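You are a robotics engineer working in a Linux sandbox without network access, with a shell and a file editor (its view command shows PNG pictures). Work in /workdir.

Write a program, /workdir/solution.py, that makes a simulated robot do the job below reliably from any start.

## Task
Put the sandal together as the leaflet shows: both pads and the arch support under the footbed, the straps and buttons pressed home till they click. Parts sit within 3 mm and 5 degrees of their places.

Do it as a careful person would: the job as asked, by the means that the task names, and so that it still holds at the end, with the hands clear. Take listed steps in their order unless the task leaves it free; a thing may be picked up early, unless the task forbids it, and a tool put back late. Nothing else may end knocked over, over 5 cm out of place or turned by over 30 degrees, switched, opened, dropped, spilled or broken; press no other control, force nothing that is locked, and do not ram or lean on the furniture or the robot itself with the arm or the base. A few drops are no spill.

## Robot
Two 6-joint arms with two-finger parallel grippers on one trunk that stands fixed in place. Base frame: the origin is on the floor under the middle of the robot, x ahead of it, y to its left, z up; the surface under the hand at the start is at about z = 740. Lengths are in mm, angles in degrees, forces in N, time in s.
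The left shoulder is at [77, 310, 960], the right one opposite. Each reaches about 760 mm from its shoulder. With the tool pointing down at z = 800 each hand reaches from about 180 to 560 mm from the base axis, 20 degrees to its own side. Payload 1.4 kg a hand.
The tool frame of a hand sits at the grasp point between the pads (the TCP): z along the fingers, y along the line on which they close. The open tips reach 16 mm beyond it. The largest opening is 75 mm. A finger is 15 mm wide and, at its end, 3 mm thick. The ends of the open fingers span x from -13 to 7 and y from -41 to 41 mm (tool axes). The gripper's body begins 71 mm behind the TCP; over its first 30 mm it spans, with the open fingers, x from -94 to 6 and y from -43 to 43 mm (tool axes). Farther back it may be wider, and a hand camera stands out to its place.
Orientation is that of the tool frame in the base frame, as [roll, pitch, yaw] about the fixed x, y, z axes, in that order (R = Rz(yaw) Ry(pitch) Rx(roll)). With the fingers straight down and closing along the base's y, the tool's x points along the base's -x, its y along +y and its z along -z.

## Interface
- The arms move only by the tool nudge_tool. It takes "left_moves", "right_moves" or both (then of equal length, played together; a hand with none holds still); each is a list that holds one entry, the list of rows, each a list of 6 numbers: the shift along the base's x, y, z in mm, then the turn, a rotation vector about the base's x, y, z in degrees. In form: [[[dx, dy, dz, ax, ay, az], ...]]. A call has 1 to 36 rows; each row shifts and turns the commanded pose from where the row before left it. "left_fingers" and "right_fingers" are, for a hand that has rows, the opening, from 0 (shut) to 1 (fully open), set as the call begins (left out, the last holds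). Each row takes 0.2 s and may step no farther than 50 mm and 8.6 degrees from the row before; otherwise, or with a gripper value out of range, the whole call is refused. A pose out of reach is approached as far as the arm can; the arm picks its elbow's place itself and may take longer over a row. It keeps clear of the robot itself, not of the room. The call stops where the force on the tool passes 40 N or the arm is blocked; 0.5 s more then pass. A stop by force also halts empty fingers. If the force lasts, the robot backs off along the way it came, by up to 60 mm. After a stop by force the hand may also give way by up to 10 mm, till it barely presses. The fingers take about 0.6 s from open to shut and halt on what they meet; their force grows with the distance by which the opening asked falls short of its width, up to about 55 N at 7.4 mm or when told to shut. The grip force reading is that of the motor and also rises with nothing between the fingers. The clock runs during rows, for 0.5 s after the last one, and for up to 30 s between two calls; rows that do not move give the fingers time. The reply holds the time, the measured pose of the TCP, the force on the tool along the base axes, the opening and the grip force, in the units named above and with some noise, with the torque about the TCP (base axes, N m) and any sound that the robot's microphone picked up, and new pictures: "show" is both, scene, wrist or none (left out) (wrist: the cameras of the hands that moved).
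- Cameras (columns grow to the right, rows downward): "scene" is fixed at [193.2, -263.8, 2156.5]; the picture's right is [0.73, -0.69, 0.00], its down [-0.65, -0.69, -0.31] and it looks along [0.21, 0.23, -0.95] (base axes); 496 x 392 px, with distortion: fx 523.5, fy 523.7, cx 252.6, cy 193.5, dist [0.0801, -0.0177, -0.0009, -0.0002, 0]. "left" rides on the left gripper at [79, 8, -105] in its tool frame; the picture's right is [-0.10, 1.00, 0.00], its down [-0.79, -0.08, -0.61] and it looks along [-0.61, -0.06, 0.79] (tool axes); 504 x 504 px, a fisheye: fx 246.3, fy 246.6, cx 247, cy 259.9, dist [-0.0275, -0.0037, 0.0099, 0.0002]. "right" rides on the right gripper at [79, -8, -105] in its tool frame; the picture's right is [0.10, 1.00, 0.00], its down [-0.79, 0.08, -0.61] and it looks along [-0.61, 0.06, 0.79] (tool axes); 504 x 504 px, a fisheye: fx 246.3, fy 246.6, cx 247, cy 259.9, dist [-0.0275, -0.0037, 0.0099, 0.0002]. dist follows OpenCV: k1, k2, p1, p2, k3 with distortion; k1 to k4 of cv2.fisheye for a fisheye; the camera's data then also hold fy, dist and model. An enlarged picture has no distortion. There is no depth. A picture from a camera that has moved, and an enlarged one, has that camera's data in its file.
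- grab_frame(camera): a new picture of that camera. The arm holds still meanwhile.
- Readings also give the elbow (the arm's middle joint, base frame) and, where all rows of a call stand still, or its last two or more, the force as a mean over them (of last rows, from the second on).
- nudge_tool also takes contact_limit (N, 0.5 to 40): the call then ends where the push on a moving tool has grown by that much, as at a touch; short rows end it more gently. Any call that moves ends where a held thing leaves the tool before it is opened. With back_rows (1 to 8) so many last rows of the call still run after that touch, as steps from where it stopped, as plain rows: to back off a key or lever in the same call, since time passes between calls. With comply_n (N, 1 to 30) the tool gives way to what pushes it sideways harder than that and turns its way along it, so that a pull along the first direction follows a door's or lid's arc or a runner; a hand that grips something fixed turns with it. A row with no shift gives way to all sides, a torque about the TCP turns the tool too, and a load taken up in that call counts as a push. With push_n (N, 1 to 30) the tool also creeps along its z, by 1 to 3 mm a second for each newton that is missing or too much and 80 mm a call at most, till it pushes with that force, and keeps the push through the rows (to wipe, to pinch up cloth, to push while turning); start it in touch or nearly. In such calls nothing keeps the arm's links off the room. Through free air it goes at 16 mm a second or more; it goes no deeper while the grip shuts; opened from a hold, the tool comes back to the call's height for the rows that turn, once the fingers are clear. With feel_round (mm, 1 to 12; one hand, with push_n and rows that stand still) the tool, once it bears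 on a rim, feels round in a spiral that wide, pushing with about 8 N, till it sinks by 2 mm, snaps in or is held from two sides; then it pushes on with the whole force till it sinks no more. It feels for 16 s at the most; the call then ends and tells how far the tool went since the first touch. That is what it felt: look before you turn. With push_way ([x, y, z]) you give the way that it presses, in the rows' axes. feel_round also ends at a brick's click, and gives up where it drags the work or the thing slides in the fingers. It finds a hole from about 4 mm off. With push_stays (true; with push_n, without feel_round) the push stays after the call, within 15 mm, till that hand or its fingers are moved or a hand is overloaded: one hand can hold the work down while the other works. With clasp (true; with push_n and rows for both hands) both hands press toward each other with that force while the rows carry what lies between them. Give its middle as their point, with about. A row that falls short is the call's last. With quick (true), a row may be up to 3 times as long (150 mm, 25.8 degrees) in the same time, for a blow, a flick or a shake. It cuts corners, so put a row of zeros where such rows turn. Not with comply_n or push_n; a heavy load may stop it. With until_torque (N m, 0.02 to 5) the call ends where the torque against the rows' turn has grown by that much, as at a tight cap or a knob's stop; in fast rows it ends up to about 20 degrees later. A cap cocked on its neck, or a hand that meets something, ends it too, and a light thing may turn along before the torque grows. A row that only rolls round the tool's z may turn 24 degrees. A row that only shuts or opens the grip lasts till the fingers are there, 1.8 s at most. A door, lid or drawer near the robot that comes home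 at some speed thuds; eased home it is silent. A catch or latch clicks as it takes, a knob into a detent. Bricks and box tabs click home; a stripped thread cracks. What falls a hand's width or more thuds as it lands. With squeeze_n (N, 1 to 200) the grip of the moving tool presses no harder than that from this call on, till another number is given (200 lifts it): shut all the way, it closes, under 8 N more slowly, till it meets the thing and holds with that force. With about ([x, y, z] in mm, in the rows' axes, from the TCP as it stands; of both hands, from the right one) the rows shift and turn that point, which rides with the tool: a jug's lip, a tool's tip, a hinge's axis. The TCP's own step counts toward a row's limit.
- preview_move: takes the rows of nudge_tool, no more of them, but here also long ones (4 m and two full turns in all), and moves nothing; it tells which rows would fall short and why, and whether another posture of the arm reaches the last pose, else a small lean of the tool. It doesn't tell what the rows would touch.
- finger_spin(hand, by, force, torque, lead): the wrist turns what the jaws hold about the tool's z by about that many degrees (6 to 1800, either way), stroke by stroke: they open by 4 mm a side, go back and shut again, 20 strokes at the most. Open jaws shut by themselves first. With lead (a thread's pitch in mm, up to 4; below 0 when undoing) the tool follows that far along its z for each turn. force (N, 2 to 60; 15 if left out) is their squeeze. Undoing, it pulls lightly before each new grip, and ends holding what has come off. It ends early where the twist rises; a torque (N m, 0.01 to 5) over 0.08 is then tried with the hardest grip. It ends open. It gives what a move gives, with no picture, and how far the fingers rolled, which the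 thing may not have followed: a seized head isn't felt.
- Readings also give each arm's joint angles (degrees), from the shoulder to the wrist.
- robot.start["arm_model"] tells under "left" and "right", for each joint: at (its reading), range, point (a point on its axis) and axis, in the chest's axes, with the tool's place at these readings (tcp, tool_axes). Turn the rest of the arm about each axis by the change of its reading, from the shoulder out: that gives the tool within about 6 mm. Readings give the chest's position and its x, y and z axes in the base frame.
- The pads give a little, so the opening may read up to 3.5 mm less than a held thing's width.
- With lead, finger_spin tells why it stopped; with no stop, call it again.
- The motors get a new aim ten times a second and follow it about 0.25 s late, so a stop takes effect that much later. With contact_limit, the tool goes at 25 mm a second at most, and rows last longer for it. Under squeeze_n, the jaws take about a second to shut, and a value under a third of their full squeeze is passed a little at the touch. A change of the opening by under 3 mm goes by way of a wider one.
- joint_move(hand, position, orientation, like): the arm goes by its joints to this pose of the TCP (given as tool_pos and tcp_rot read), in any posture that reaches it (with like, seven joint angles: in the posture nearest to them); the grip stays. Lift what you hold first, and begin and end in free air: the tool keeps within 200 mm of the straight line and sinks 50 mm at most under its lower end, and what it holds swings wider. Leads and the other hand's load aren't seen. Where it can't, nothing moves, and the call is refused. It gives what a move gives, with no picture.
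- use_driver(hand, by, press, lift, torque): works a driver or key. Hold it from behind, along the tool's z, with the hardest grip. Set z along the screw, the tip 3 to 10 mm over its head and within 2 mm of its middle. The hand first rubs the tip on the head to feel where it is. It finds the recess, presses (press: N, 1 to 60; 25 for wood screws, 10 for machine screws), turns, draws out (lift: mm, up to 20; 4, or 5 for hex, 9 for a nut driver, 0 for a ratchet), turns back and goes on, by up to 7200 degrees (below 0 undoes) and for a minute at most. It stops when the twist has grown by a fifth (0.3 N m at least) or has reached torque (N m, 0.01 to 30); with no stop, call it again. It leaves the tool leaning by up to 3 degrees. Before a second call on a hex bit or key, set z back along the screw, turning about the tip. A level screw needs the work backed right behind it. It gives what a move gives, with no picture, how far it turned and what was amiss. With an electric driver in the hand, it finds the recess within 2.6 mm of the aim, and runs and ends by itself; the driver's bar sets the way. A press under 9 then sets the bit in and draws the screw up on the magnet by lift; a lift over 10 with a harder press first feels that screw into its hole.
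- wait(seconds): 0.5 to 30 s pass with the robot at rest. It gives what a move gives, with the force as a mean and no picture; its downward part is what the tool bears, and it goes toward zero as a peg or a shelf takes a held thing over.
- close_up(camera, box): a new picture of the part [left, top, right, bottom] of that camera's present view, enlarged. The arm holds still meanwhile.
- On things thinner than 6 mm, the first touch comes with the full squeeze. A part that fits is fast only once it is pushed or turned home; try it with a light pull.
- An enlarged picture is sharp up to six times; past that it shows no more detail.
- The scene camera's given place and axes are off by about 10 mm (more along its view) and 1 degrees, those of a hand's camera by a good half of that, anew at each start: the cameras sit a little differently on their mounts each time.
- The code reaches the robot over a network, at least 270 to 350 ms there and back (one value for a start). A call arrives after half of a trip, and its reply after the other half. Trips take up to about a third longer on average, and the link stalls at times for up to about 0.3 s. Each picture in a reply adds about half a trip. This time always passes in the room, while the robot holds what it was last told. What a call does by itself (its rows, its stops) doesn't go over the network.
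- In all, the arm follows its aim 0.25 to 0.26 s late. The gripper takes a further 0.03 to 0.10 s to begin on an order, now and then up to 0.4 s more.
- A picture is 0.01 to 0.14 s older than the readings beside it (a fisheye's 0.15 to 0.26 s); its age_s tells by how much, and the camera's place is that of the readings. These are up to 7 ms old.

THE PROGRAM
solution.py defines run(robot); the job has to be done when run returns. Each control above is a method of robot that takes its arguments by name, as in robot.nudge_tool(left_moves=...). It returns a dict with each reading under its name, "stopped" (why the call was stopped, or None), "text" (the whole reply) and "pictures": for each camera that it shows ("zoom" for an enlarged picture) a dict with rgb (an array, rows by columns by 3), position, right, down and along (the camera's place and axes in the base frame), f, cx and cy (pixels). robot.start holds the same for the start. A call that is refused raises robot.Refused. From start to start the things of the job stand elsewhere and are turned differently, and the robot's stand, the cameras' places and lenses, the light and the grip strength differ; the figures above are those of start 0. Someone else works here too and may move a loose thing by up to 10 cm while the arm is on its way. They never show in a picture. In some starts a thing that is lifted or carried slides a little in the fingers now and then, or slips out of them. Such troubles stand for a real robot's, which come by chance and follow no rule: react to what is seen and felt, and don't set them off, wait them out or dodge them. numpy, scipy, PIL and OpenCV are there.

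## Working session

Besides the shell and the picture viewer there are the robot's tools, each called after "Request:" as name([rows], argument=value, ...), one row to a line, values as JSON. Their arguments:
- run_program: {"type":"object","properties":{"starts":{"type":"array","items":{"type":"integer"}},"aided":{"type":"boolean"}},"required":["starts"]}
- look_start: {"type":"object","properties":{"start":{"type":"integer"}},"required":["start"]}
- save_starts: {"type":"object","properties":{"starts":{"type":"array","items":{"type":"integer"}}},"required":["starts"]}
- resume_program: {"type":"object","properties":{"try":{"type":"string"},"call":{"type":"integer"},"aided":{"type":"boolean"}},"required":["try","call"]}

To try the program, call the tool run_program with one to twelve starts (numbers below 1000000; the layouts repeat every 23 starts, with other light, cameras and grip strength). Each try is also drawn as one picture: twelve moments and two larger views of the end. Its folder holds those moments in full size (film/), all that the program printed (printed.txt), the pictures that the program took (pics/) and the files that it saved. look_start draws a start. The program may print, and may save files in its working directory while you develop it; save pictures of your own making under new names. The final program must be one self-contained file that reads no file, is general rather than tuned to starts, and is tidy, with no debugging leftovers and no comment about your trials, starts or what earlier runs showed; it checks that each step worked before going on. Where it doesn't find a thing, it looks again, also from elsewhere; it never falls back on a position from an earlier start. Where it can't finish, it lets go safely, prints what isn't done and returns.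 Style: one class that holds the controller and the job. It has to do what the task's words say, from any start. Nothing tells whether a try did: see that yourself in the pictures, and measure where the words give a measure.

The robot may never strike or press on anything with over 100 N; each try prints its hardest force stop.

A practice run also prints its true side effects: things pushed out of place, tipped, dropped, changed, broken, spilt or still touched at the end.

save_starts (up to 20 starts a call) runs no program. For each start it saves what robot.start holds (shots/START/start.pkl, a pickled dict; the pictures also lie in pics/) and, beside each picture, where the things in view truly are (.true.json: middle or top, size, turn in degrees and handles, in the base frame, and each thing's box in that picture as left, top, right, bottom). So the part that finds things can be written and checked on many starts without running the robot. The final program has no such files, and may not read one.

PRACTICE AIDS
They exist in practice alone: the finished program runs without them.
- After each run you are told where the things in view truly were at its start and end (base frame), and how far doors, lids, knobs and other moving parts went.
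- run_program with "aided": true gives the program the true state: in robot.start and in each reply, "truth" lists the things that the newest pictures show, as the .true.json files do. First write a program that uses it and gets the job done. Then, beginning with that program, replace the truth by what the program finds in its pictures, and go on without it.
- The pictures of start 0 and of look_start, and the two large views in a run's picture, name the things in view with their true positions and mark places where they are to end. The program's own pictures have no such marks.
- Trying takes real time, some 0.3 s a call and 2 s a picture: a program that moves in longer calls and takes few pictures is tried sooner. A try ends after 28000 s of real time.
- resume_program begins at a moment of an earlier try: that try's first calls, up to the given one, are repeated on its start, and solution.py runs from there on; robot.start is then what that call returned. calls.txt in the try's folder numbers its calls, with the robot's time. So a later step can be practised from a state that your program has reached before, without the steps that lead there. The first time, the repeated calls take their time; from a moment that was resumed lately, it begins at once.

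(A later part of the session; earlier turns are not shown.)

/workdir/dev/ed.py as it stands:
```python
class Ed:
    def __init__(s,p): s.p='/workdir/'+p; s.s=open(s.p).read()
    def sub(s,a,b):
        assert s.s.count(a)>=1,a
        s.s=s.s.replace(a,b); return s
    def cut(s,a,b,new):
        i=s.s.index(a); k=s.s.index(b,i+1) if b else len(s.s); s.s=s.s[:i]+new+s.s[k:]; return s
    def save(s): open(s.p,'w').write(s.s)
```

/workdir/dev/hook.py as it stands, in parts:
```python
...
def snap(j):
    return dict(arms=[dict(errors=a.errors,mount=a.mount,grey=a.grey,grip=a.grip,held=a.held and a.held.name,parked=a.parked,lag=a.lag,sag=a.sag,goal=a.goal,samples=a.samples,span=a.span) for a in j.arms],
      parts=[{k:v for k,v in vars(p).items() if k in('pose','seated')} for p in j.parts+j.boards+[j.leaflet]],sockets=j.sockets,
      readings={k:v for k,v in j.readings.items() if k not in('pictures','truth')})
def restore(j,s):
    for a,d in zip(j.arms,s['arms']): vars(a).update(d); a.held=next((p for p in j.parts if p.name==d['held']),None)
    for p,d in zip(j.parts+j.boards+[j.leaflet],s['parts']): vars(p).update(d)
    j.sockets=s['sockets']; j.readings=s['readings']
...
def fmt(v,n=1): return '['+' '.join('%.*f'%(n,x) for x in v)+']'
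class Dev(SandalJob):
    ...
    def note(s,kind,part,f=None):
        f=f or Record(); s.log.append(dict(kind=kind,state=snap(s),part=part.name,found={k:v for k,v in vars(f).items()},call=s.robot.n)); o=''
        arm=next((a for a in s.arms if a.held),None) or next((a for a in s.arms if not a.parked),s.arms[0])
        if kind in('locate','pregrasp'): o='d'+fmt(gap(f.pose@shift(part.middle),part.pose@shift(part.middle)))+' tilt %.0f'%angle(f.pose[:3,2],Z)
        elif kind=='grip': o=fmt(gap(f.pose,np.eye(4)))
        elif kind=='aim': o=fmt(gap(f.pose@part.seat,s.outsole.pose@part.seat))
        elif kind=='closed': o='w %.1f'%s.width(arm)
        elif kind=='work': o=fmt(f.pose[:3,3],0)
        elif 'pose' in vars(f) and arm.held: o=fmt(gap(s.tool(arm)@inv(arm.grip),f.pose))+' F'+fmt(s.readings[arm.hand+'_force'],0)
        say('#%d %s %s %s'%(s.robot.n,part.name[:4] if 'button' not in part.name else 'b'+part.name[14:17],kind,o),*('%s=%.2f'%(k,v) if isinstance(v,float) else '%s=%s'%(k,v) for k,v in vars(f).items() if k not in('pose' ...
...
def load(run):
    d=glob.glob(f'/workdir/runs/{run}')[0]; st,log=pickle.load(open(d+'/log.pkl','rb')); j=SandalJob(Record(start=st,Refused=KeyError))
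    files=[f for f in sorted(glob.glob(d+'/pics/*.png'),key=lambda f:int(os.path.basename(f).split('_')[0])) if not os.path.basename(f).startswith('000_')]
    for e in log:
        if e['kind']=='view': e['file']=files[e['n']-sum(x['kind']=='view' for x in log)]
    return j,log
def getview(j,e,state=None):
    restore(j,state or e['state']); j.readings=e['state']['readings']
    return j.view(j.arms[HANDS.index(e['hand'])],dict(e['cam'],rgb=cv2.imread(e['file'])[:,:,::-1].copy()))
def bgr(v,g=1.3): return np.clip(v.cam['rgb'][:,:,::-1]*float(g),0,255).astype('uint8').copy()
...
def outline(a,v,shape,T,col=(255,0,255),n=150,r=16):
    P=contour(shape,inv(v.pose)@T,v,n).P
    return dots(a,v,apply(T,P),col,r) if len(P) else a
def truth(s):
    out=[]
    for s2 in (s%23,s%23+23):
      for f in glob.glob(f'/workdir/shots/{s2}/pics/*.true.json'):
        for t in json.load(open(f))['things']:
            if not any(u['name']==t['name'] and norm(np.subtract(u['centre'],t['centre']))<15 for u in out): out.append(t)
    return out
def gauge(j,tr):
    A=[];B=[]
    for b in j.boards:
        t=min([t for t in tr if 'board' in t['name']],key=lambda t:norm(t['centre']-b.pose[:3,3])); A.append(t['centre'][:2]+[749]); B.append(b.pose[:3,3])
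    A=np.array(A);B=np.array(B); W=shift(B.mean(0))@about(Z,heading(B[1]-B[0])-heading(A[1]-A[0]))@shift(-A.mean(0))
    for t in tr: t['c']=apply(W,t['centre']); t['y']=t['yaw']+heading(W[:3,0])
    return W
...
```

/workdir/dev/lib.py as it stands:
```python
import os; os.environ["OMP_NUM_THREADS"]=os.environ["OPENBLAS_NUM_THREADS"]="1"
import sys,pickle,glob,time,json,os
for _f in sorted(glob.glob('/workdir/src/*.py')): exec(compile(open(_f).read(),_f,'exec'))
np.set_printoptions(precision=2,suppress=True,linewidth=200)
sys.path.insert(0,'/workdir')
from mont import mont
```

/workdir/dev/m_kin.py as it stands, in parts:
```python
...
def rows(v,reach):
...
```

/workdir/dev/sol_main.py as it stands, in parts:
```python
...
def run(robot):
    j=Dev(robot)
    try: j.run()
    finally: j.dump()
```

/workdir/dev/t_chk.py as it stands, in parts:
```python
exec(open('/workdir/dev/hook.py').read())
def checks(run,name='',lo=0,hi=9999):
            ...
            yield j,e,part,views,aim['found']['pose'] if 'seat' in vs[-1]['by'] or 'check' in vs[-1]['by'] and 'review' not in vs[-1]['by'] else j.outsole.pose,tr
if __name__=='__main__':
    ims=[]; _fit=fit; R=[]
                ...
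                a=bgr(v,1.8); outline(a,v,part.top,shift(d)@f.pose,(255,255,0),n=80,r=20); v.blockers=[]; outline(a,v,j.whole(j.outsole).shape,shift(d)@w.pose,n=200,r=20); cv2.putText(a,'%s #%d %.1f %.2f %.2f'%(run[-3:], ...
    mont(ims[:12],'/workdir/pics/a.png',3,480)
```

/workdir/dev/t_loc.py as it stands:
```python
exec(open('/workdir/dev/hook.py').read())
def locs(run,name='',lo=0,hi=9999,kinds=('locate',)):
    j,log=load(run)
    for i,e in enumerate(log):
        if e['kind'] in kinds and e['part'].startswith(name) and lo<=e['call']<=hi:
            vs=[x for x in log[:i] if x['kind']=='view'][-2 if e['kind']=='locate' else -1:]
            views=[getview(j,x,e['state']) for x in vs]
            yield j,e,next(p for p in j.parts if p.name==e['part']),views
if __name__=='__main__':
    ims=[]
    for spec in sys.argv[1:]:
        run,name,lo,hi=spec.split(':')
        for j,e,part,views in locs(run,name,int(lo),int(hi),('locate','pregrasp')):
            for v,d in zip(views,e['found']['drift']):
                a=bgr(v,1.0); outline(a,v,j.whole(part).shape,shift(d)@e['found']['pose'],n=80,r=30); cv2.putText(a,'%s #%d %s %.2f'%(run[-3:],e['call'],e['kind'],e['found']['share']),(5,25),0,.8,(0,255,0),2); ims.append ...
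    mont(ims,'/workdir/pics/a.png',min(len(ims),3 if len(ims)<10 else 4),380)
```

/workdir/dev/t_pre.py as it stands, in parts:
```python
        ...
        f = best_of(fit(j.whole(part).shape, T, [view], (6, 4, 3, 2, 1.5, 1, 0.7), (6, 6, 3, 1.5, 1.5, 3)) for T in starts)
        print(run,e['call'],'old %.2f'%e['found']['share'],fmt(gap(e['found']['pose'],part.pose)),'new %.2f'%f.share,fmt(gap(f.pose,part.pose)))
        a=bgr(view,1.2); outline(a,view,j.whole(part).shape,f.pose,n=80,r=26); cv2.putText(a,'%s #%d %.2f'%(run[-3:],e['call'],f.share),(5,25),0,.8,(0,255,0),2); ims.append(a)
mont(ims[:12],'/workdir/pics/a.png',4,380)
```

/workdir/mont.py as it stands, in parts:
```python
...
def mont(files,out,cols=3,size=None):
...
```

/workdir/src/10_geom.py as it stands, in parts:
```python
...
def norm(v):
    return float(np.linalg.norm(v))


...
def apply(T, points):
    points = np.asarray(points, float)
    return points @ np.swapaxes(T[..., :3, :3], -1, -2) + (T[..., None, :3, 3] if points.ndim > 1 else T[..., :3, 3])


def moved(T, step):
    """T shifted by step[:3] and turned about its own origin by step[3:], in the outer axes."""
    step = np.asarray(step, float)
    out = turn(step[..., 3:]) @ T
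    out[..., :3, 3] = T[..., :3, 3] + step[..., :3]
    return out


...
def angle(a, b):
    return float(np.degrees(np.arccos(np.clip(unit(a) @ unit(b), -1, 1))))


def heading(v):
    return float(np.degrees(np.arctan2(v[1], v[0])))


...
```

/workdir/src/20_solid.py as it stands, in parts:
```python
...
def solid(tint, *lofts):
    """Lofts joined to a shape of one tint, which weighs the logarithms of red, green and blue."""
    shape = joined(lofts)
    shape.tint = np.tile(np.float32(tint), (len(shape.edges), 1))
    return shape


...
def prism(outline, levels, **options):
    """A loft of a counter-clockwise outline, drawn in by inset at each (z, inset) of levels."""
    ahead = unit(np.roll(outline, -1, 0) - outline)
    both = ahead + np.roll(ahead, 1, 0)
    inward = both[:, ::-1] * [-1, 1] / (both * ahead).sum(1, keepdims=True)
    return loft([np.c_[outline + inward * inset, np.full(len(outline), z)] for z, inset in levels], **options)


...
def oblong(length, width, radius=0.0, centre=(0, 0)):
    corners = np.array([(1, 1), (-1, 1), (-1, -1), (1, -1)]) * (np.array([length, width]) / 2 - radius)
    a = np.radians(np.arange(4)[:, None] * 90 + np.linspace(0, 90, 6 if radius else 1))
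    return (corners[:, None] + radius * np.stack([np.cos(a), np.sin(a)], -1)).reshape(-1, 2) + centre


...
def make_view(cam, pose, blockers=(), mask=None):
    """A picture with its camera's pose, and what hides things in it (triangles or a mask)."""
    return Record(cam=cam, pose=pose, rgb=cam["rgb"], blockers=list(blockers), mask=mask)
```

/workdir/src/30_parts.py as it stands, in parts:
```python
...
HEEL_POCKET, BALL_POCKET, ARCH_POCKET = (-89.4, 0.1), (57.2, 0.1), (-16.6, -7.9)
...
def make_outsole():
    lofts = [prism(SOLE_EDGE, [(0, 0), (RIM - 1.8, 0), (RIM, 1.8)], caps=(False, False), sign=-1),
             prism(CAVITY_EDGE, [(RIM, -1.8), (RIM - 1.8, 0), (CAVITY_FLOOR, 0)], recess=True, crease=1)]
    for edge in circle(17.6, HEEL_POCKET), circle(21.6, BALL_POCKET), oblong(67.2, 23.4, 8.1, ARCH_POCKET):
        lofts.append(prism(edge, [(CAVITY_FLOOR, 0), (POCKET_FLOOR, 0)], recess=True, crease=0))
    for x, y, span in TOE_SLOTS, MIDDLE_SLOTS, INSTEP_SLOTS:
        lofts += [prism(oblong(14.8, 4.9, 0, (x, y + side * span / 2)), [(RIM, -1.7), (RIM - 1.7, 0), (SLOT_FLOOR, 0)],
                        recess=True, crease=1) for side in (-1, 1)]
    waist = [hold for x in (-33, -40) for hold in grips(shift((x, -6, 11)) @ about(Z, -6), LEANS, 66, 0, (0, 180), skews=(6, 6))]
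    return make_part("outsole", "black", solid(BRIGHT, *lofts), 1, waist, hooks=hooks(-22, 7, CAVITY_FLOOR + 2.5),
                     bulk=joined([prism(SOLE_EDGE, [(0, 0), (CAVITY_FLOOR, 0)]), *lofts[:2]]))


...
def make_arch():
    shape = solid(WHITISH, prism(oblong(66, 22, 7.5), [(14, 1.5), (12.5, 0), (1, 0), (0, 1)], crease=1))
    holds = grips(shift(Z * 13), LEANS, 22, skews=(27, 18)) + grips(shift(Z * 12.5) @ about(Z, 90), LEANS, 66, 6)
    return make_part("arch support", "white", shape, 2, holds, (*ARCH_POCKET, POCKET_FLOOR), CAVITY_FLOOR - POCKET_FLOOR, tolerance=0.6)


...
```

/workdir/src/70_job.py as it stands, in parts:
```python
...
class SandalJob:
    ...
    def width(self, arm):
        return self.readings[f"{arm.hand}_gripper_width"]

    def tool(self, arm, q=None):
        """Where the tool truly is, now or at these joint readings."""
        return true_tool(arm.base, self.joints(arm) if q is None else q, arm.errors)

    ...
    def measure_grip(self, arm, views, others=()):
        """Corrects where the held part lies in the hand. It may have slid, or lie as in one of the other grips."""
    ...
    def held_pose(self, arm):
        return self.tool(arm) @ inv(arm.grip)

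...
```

View /workdir/start0/pics/000_scene.png

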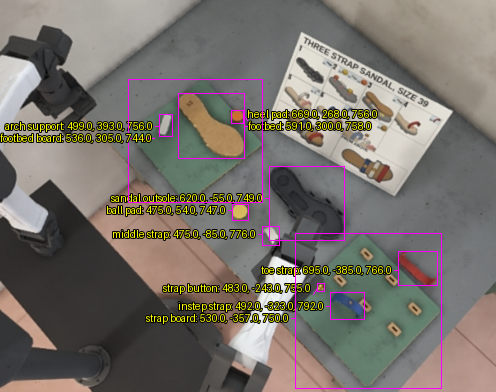

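```bash
cd /workdir && cat > dev/t_hand.py <<'E'
exec(open('/workdir/dev/hook.py').read())
def grabs(run,name=''):
    """yields lists of grip events, one list for each pick"""
    j,log=load(run); cur=None
    sur=[e for e in log if e['kind']=='survey'][0]; restore(j,sur['state']); W=gauge(j,truth(int(run.split('start')[1])))
    out=[]
    for i,e in enumerate(log):
        if e['kind']=='pregrasp': pre=e
        if e['kind']=='closed' and e['part'].startswith(name):
            restore(j,e['state']); arm=next(a for a in j.arms if not a.parked)
            cur=Record(run=run,reached=inv(pre['found']['pose'])@j.tool(arm),width=j.width(arm),events=[],j=j,W=W,name=e['part']); out.append(cur)
        if e['kind']=='grip' and e['part'].startswith(name):
            vs=[x for x in log[:i] if x['kind']=='view']; vs=vs[-2:] if 'aim' in vs[-1]['by'] and e['part']!='footbed' else vs[-1:]
            tr=next(x for x in log if x['kind']=='call' and x['call']==e['call'])['reply'].get('truth') or []
            cur.events.append((e,vs,tr))
    return [c for c in out if c.events]
def compare(c,part,P,tr):
    key='button' if 'button' in part.name else part.name[:4]
    m=apply(inv(c.W)@P,part.middle); tr=[t for t in tr if key in t['name'] and 'board' not in t['name']]
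    if not tr: return None
    t=min(tr,key=lambda t:norm(m-t['centre'])); P=inv(c.W)@P; per=360/len(part.folds)
    return np.r_[m-t['centre'],0 if per<20 else (heading(P[:3,0])-t['yaw']+per/2)%per-per/2,angle(P[:3,2],Z),t['tilt']]
def bench(name,globs,show=None,quiet=False):
    ims=[]; rows=[]
    for d in sorted(sum((glob.glob('/workdir/runs/'+r) for r in globs),[])):
        if not os.path.exists(d+'/log.pkl'): continue
        for c in grabs(os.path.basename(d),name):
            j=c.j; grip=None
            for n,(e,vs,tr) in enumerate(c.events[:3]):
                views=[getview(j,x,e['state']) for x in vs]; j.readings=e['state']['readings']; arm=views[0].arm; part=arm.held
                old=j.tool(arm)@e['found']['pose']@inv(arm.grip)
                if grip is not None: arm.grip=grip
                R=[]; j.note=lambda k,p,f:R.append(f); g0=arm.grip
                try: j.measure_grip(arm,views,[c.reached,moved(c.reached,gap(arm.grip,c.reached)/2)] if n==0 else ())
                except RuntimeError: pass
                grip=arm.grip; a,b=compare(c,part,old,tr),compare(c,part,j.held_pose(arm),tr)
                if b is not None: rows.append(np.r_[b,R[-1].share])
                if not quiet: print(c.run[-3:],'#%d'%e['call'],'w%.1f'%c.width,'old %.2f'%e['found']['share'],a is not None and fmt(a,0),'new %.2f'%R[-1].share,b is not None and fmt(b,0),'step',fmt(gap(inv(grip)@g0,np.eye(4)),0))
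                if show and show(c,e,R[-1],b):
                    v=views[-1]; im=bgr(v,1.3); outline(im,v,part.shape,j.held_pose(arm),n=100,r=22); cv2.putText(im,'%s #%d %.2f'%(c.run[-3:],e['call'],R[-1].share),(5,25),0,.8,(0,255,0),2); ims.append(im)
    if ims: mont(ims[:12],'/workdir/pics/a.png',4,380)
    return np.array(rows)
if __name__=='__main__':
    bench(sys.argv[1],sys.argv[2:],lambda c,e,f,b:f.share<0.7 or b is not None and abs(b[4]-b[5])>4)
E
sed -i 's/(1, 0), (0, 1)\], crease=1))/(1, 0), (0, 1)]))/' src/30_parts.py && grep -n "oblong(66" src/30_parts.py && time python dev/t_hand.py arch '021*' '022*'
```

```text
112:    shape = solid(WHITISH, prism(oblong(66, 22, 7.5), [(14, 1.5), (12.5, 0), (1, 0), (0, 1)]))
164 #88 w20.8 old 0.64 [5 1 -2 0 0 0] new 0.64 [5 1 -2 0 0 0] step [-0 -0 1 -1 -1 -0]
164 #92 w20.8 old 0.67 [2 2 -3 0 0 0] new 0.67 [2 2 -3 0 0 0] step [0 -0 0 -0 -0 -0]
164 #95 w20.8 old 0.68 [2 1 -2 0 1 0] new 0.70 [2 1 -2 -0 1 0] step [0 -0 0 -0 -0 -0]
166 #108 w21.0 old 0.63 [3 1 -1 0 0 1] new 0.63 [3 1 -1 0 0 1] step [-0 -1 0 -1 -1 -2]
166 #112 w21.0 old 0.73 [2 2 1 0 1 1] new 0.73 [2 2 1 0 1 1] step [0 -0 0 -1 -1 0]
166 #115 w21.0 old 0.77 [3 2 0 0 1 2] new 0.76 [3 2 0 0 1 2] step [-0 -0 0 0 1 0]
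174 #133 w20.9 old 0.69 [-0 -1 6 1 11 1] new 0.53 [1 -1 3 -3 13 1] step [-1 -0 -2 -0 -1 2]
174 #186 w64.7 old 0.83 [1 2 -2 -0 5 0] new 0.83 [1 2 -2 -0 5 0] step [0 0 0 0 -0 0]
174 #190 w64.7 old 0.81 [2 -2 -5 -0 0 4] new 0.81 [2 -2 -5 -0 0 4] step [0 -0 -0 -0 -1 -0]
174 #193 w64.7 old 0.88 [3 -3 -5 0 0 5] new 0.88 [3 -3 -5 0 0 5] step [-0 0 0 1 -0 0]
176 #88 w20.7 old 0.83 [2 1 -0 0 0 1] new 0.84 [2 1 -0 0 0 1] step [-1 -0 0 -0 -0 0]
176 #92 w20.7 old 0.79 [8 -7 -0 -1 0 0] new 0.80 [8 -7 -0 -1 0 0] step [0 -0 0 -0 -0 0]
176 #95 w20.7 old 0.85 [19 -12 7 -1 1 0] new 0.83 [19 -12 7 -1 1 0] step [-0 -0 -0 -0 0 0]
161 #309 w20.7 old 0.61 [5 -1 2 0 1 0] new 0.71 [5 -1 2 0 0 0] step [-0 0 0 -0 -0 0]
161 #313 w20.7 old 0.61 [6 -2 -0 -0 1 0] new 0.91 [6 -2 0 -0 1 0] step [-0 -0 -0 -0 1 0]
161 #316 w20.7 old 0.71 [7 -2 -0 -0 0 0] new 0.89 [7 -2 -0 -0 1 0] step [0 0 0 0 -0 -0]
170 #87 w20.6 old 0.69 [0 -1 7 -6 46 14] new 0.75 [2 2 3 -1 23 14] step [1 1 -3 -0 -10 -1]
170 #91 w20.6 old 0.55 [0 5 7 3 0 34] new 0.72 [1 3 -1 0 33 34] step [-2 -0 4 1 10 0]
170 #94 w20.6 old 0.56 [1 4 4 2 1 35] new 0.71 [1 2 -4 0 34 35] step [0 0 -0 -0 -1 -0]
170 #363 w20.8 old 0.57 [3 -2 6 -1 20 0] new 0.67 [3 0 0 0 1 0] step [-3 0 2 0 3 -0]
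170 #367 w20.8 old 0.53 [4 1 6 0 1 20] new 0.64 [3 0 -1 -0 20 20] step [0 -0 0 0 -1 -0]
170 #370 w20.8 old 0.50 [5 -1 7 -0 1 19] new 0.74 [5 -1 1 -0 20 19] step [1 -0 0 -0 -2 0]
171 #82 w20.7 old 0.66 [3 2 9 -1 33 1] new 0.65 [5 3 2 -0 1 1] step [-1 0 1 -0 -1 0]
171 #86 w20.7 old 0.57 [-3 0 7 2 1 34] new 0.69 [-2 -1 -2 1 33 34] step [0 -0 -0 -0 -0 -0]
171 #89 w20.7 old 0.61 [-2 1 4 0 3 13] new 0.71 [-2 1 -2 -0 16 13] step [5 -0 2 -1 -21 -1]
171 #197 w20.6 old 0.61 [3 1 9 -1 19 0] new 0.65 [6 3 1 -0 3 0] step [-2 1 1 4 -2 0]
171 #201 w20.6 old 0.46 [3 1 10 2 7 19] new 0.72 [3 1 -1 0 20 19] step [-0 -0 -0 -0 1 -0]
171 #204 w20.6 old 0.58 [7 -0 13 2 15 19] new 0.67 [4 1 -2 1 20 19] step [2 -0 -1 -1 -6 -1]
171 #264 w20.6 old 0.49 [4 3 2 0 3 0] new 0.62 [4 3 2 0 3 0] step [-1 -0 -1 -1 2 0]
171 #268 w20.6 old 0.59 [2 1 1 -0 1 3] new 0.74 [3 1 1 -0 2 3] step [-0 0 -0 1 1 -0]
171 #271 w20.6 old 0.63 [3 -0 1 -0 1 2] new 0.75 [4 -1 1 -0 3 2] step [-0 0 0 1 -0 0]
173 #268 w20.7 old 0.59 [3 -5 0 -0 15 15] new 0.76 [3 -5 0 -0 15 15] step [-1 0 -0 -0 -1 0]
173 #272 w20.7 old 0.74 [4 -2 -2 -0 0 0] new 0.80 [4 -2 -2 -0 0 0] step [0 0 -0 0 0 -0]
173 #275 w20.7 old 0.73 [6 -1 -2 -0 0 0] new 0.81 [6 -1 -2 -1 1 0] step [-0 0 0 0 -0 0]
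179 #209 w20.7 old 0.62 [2 -3 5 0 28 0] new 0.62 [4 -4 -1 -0 1 0] step [-1 -0 0 -0 -0 -0]
179 #213 w20.7 old 0.54 [-2 3 5 -10 20 26] new 0.60 [-1 0 -2 -0 25 26] step [0 -0 -0 1 -0 0]
179 #216 w20.7 old 0.52 [-2 2 5 -10 20 26] new 0.60 [-1 -1 -2 -0 25 26] step [0 0 -0 -0 0 -0]
179 #362 w20.8 old 0.54 [2 -5 -0 -0 0 0] new 0.74 [2 -5 0 -0 1 0] step [-2 -0 1 -1 -0 0]
179 #366 w20.8 old 0.67 [0 -2 -0 -0 0 0] new 0.71 [1 -2 -0 -0 1 0] step [0 -1 0 -1 -1 0]
179 #369 w20.8 old 0.62 [2 -3 0 -0 0 0] new 0.72 [2 -4 -1 -0 2 0] step [-0 -0 0 -1 -0 0]
181 #84 w64.3 old 0.49 [7 -1 -5 -1 24 29] new 0.58 [-5 -2 10 -0 27 29] step [2 0 -21 -1 -11 0]
181 #88 w64.3 old 0.62 [40 4 -35 -1 23 54] new 0.69 [5 -2 -2 -0 28 54] step [1 -0 17 1 31 -1]
181 #91 w64.3 old 0.65 [19 5 -33 1 22 75] new 0.75 [6 -1 -2 -0 50 75] step [-0 -0 -0 0 0 0]
185 #82 w20.9 old 0.68 [2 2 7 1 32 1] new 0.70 [4 3 3 1 10 1] step [2 1 -3 0 -10 -1]
185 #86 w20.9 old 0.65 [3 1 -2 1 32 33] new 0.71 [3 1 -2 1 32 33] step [-1 -0 4 1 9 0]
185 #89 w20.9 old 0.67 [4 -1 -1 0 1 1] new 0.67 [4 -1 -0 0 1 1] step [-0 0 -0 -0 0 -0]
188 #105 w20.5 old 0.61 [3 -1 5 -0 30 0] new 0.60 [3 2 -2 -0 0 0] step [-1 0 1 -0 -1 -0]
188 #109 w20.5 old 0.57 [0 2 5 1 1 31] new 0.70 [1 1 -3 0 31 31] step [0 -0 0 0 -0 -0]
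188 #112 w20.5 old 0.51 [2 1 4 1 2 25] new 0.68 [2 1 -3 -0 26 25] step [2 0 -2 1 -7 -0]
188 #234 w20.6 old 0.42 [4 2 1 -1 1 0] new 0.60 [4 2 2 -1 1 0] step [-1 0 -1 1 0 0]
188 #238 w20.6 old 0.66 [4 3 -1 -0 1 1] new 0.73 [4 3 -0 -0 1 1] step [0 -0 -0 0 -0 -0]
188 #241 w20.6 old 0.70 [3 2 -2 1 0 1] new 0.69 [3 2 -1 1 1 1] step [0 0 0 1 -0 -0]
real	2m7.961s
user	2m4.683s
sys	0m0.620s
```

View /workdir/pics/a.png

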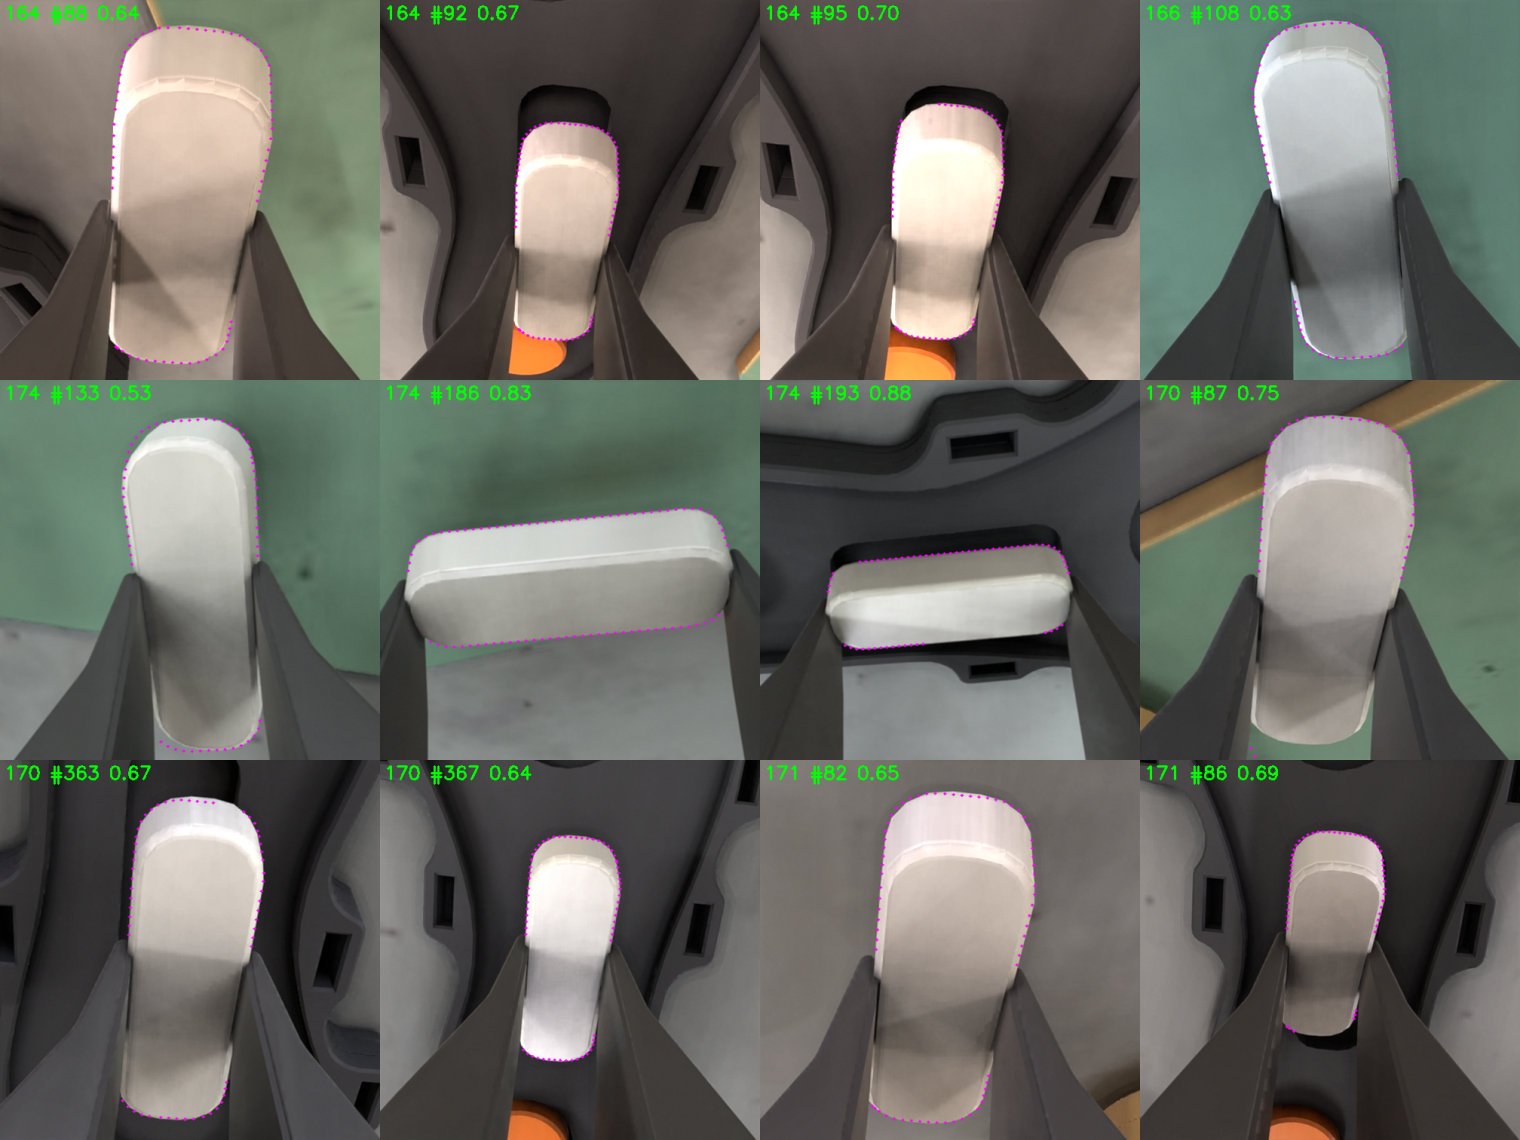

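```bash
cd /workdir && cat > dev/t_am.py <<'E'
exec(open('/workdir/dev/t_hand.py').read().split("if __name__")[0])
cases=[]
for run in '021_start164','021_start166','021_start174','021_start176','022_start161','022_start173':
    for c in grabs(run,'arch'):
        for e,vs,tr in c.events[:3]:
            v=getview(c.j,vs[-1],e['state']); arm=v.arm
            if e['call']!=133: cases.append((make_view(v.cam,arm.mount,mask=v.mask),e['found']['pose']@inv(arm.grip)))
def score(L=66,Wd=22,r=7.5,top=1.5,bot=1,H=14):
    sh=solid(WHITISH, prism(oblong(L, Wd, r), [(H, top), (H-top, 0), (bot, 0), (0, bot)]))
    fs=[fit(sh,T,[v],(1.5,1,.7,.7),(3,5)) for v,T in cases]
    return np.mean([f.share for f in fs]),fs
best=dict(L=66,Wd=22,r=7.5,top=1.5,bot=1,H=14); s0,_=score(**best); print(s0)
for rnd in range(2):
  for k,d in dict(r=1,top=.4,bot=.4,Wd=.3,H=.5).items():
    for sg in 1,-1:
        while True:
            t=dict(best); t[k]+=sg*d/(1+rnd)
            if t[k]<0.05 or t['r']>10.9: break
            s,_=score(**t)
            if s>s0+.003: best,s0=t,s; print('%.3f'%s,best)
            else: break
print(fmt([f.share for f in score(**best)[1]],2))
E
time python dev/t_am.py
```

```text
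0.7765570458773038
0.947 {'L': 66, 'Wd': 22, 'r': 8.5, 'top': 1.5, 'bot': 1, 'H': 14}
0.954 {'L': 66, 'Wd': 22, 'r': 9.5, 'top': 1.5, 'bot': 1, 'H': 14}
0.962 {'L': 66, 'Wd': 22.3, 'r': 9.5, 'top': 1.5, 'bot': 1, 'H': 14}
0.966 {'L': 66, 'Wd': 22.3, 'r': 9.0, 'top': 1.5, 'bot': 1, 'H': 14}
0.969 {'L': 66, 'Wd': 22.3, 'r': 9.0, 'top': 1.5, 'bot': 1.2, 'H': 14}
[0.98 1.00 1.00 1.00 0.99 1.00 0.90 1.00 1.00 0.82 1.00 0.99 0.91 0.88 0.99 0.99 0.97 1.00]
real	0m46.050s
user	0m45.799s
sys	0m0.140s
```

```bash
cd /workdir && python - <<'E'
exec(open('dev/ed.py').read())
Ed('src/30_parts.py').sub("prism(oblong(66, 22, 7.5), [(14, 1.5), (12.5, 0), (1, 0), (0, 1)])","prism(oblong(66, 22.2, 9), [(0, 1.2), (1.2, 0), (12.5, 0), (14, 1.5)])").sub("oblong(67.2, 23.4, 8.1, ARCH_POCKET)","oblong(67.2, 23.4, 9.6, ARCH_POCKET)").save()
E
for k in heel ball foot toe midd inst bmid bins; do echo -n "$k: "; cat runs/02[12]*/notes.txt | grep " $k *grip" | sed 's/.*share=//' | sort -n | awk '{a[NR]=$1} END{printf "n=%d min %s q10 %s q50 %s q90 %s\n",NR,a[1],a[int(NR*.1)+1],a[int(NR*.5)],a[int(NR*.9)]}'; done; for kind in pregrasp locate aim; do echo $kind; for k in outs heel arch ball foot toe midd inst bmid bins; do echo -n "$k: "; cat runs/02[12]*/notes.txt | grep " $k *$kind" | sed 's/.*share=//' | sort -n | awk '{a[NR]=$1} END{printf "n=%d min %s q10 %s q50 %s q90 %s\n",NR,a[1],a[int(NR*.1)+1],a[int(NR*.5)],a[int(NR*.9)]}'; done; done
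```

```text
heel: n=50 min 0.72 q10 0.78 q50 0.87 q90 0.96
ball: n=37 min 0.73 q10 0.78 q50 0.90 q90 0.99
foot: n=28 min 0.92 q10 0.95 q50 0.97 q90 0.99
toe: n=35 min 0.76 q10 0.85 q50 0.89 q90 0.92
midd: n=23 min 0.76 q10 0.79 q50 0.85 q90 0.91
inst: n=28 min 0.79 q10 0.84 q50 0.86 q90 0.90
bmid: n=22 min 0.60 q10 0.66 q50 0.86 q90 0.93
bins: n=35 min 0.84 q10 0.85 q50 0.88 q90 0.94
pregrasp
outs: n=15 min 0.53 q10 0.59 q50 0.85 q90 0.93
heel: n=15 min 0.89 q10 0.95 q50 0.98 q90 1.00
arch: n=27 min 0.00 q10 0.35 q50 0.63 q90 0.71
ball: n=12 min 0.00 q10 0.00 q50 0.98 q90 1.00
foot: n=14 min 0.97 q10 0.98 q50 0.99 q90 1.00
toe: n=9 min 0.86 q10 0.86 q50 0.92 q90 0.95
midd: n=8 min 0.09 q10 0.09 q50 0.93 q90 0.96
inst: n=8 min 0.80 q10 0.80 q50 0.90 q90 0.93
bmid: n=6 min 0.00 q10 0.00 q50 0.90 q90 0.92
bins: n=5 min 0.26 q10 0.26 q50 0.37 q90 0.89
locate
outs: n=80 min 0.05 q10 0.13 q50 0.90 q90 0.98
heel: n=15 min 0.97 q10 0.98 q50 0.99 q90 1.00
arch: n=39 min 0.07 q10 0.36 q50 0.66 q90 0.72
ball: n=16 min 0.65 q10 0.69 q50 0.99 q90 1.00
foot: n=14 min 0.92 q10 0.97 q50 0.99 q90 1.00
toe: n=13 min 0.06 q10 0.86 q50 0.90 q90 0.95
midd: n=9 min 0.18 q10 0.18 q50 0.88 q90 0.94
inst: n=8 min 0.88 q10 0.88 q50 0.90 q90 0.93
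bmid: n=6 min 0.78 q10 0.78 q50 0.89 q90 0.91
bins: n=6 min 0.20 q10 0.20 q50 0.88 q90 0.91
aim
outs: n=0 min  q10  q50  q90 
heel: n=34 min 0.62 q10 0.67 q50 0.82 q90 0.92
arch: n=51 min 0.07 q10 0.66 q50 0.79 q90 0.86
ball: n=27 min 0.51 q10 0.54 q50 0.71 q90 0.83
foot: n=14 min 0.00 q10 0.56 q50 0.79 q90 0.92
toe: n=24 min 0.57 q10 0.64 q50 0.68 q90 0.76
midd: n=15 min 0.61 q10 0.66 q50 0.77 q90 0.81
inst: n=18 min 0.62 q10 0.64 q50 0.72 q90 0.78
bmid: n=16 min 0.65 q10 0.70 q50 0.78 q90 0.83
bins: n=30 min 0.43 q10 0.52 q50 0.63 q90 0.80
```

```bash
cd /workdir && grep -E " b(mid|ins) *(locate|pregrasp)" runs/02[12]*/notes.txt | sed 's/runs.//; s/.notes.txt//' | cut -c1-110; python dev/t_loc.py 022_start173:button:0:9999 022_start179:button:0:9999
```

```text
021_start164:#262 bmid locate d[0.9 1.0 2.9 -1.6 -8.8 -2.1] tilt 2 share=0.97
021_start164:#265 bmid pregrasp d[-0.1 -0.5 3.1 0.4 -0.9 0.2] tilt 3 share=0.93
021_start164:#291 bins locate d[3.3 2.3 4.5 -6.4 -2.1 -1.5] tilt 2 share=0.88
021_start164:#294 bins pregrasp d[-1.9 -5.2 -8.4 0.4 0.3 1.2] tilt 2 share=0.26
021_start164:#337 bins locate d[1.5 1.8 5.4 -2.8 -2.5 29.3] tilt 0 share=0.89
021_start164:#340 bins pregrasp d[1.0 -3.6 -8.7 2.1 1.0 0.1] tilt 2 share=0.37
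021_start166:#322 bmid locate d[2.5 1.6 4.7 8.1 -2.7 -2.6] tilt 4 share=0.89
021_start166:#325 bmid pregrasp d[0.5 -0.8 5.2 0.1 0.2 -1.0] tilt 4 share=0.91
021_start166:#350 bins locate d[1.6 3.2 6.3 -5.0 -1.4 -5.7] tilt 1 share=0.81
021_start166:#353 bins pregrasp d[1.2 -4.3 -6.0 -0.3 0.4 -0.3] tilt 2 share=0.37
021_start166:#497 bins locate d[2.2 2.9 6.9 -7.0 -2.8 -2.8] tilt 3 share=0.92
021_start166:#500 bins pregrasp d[-0.7 0.0 5.5 -0.1 -0.4 0.5] tilt 4 share=0.92
021_start174:#361 bmid locate d[1.4 -0.0 4.2 -4.1 -4.5 -2.3] tilt 3 share=0.90
021_start174:#364 bmid pregrasp d[-0.3 0.0 4.2 0.3 -0.8 -0.3] tilt 3 share=0.90
021_start174:#389 bins locate d[2.2 1.8 4.8 5.8 -2.4 0.8] tilt 1 share=0.91
021_start174:#392 bins pregrasp d[-1.1 0.6 5.0 -0.9 -1.2 0.9] tilt 0 share=0.89
022_start171:#580 bmid locate d[4.0 1.4 0.8 10.8 -8.1 161.2] tilt 1 share=0.88
022_start171:#584 bmid pregrasp d[0.0 0.0 0.0 0.0 0.0 0.0] tilt 1 share=0.00
022_start173:#449 bmid locate d[4.6 -0.1 -4.9 -4.1 -3.4 154.3] tilt 1 share=0.78
022_start173:#453 bmid pregrasp d[-0.9 6.3 -4.7 3.1 -2.8 0.9] tilt 5 share=0.71
022_start179:#560 bmid locate d[3.3 0.3 -2.9 1.5 0.9 162.4] tilt 0 share=0.91
022_start179:#563 bmid pregrasp d[1.0 -1.0 -0.9 0.8 -4.6 0.4] tilt 4 share=0.92
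022_start179:#589 bins locate d[-0.5 -2.7 -3.0 -133.0 1.7 115.5] tilt 93 share=0.20
```

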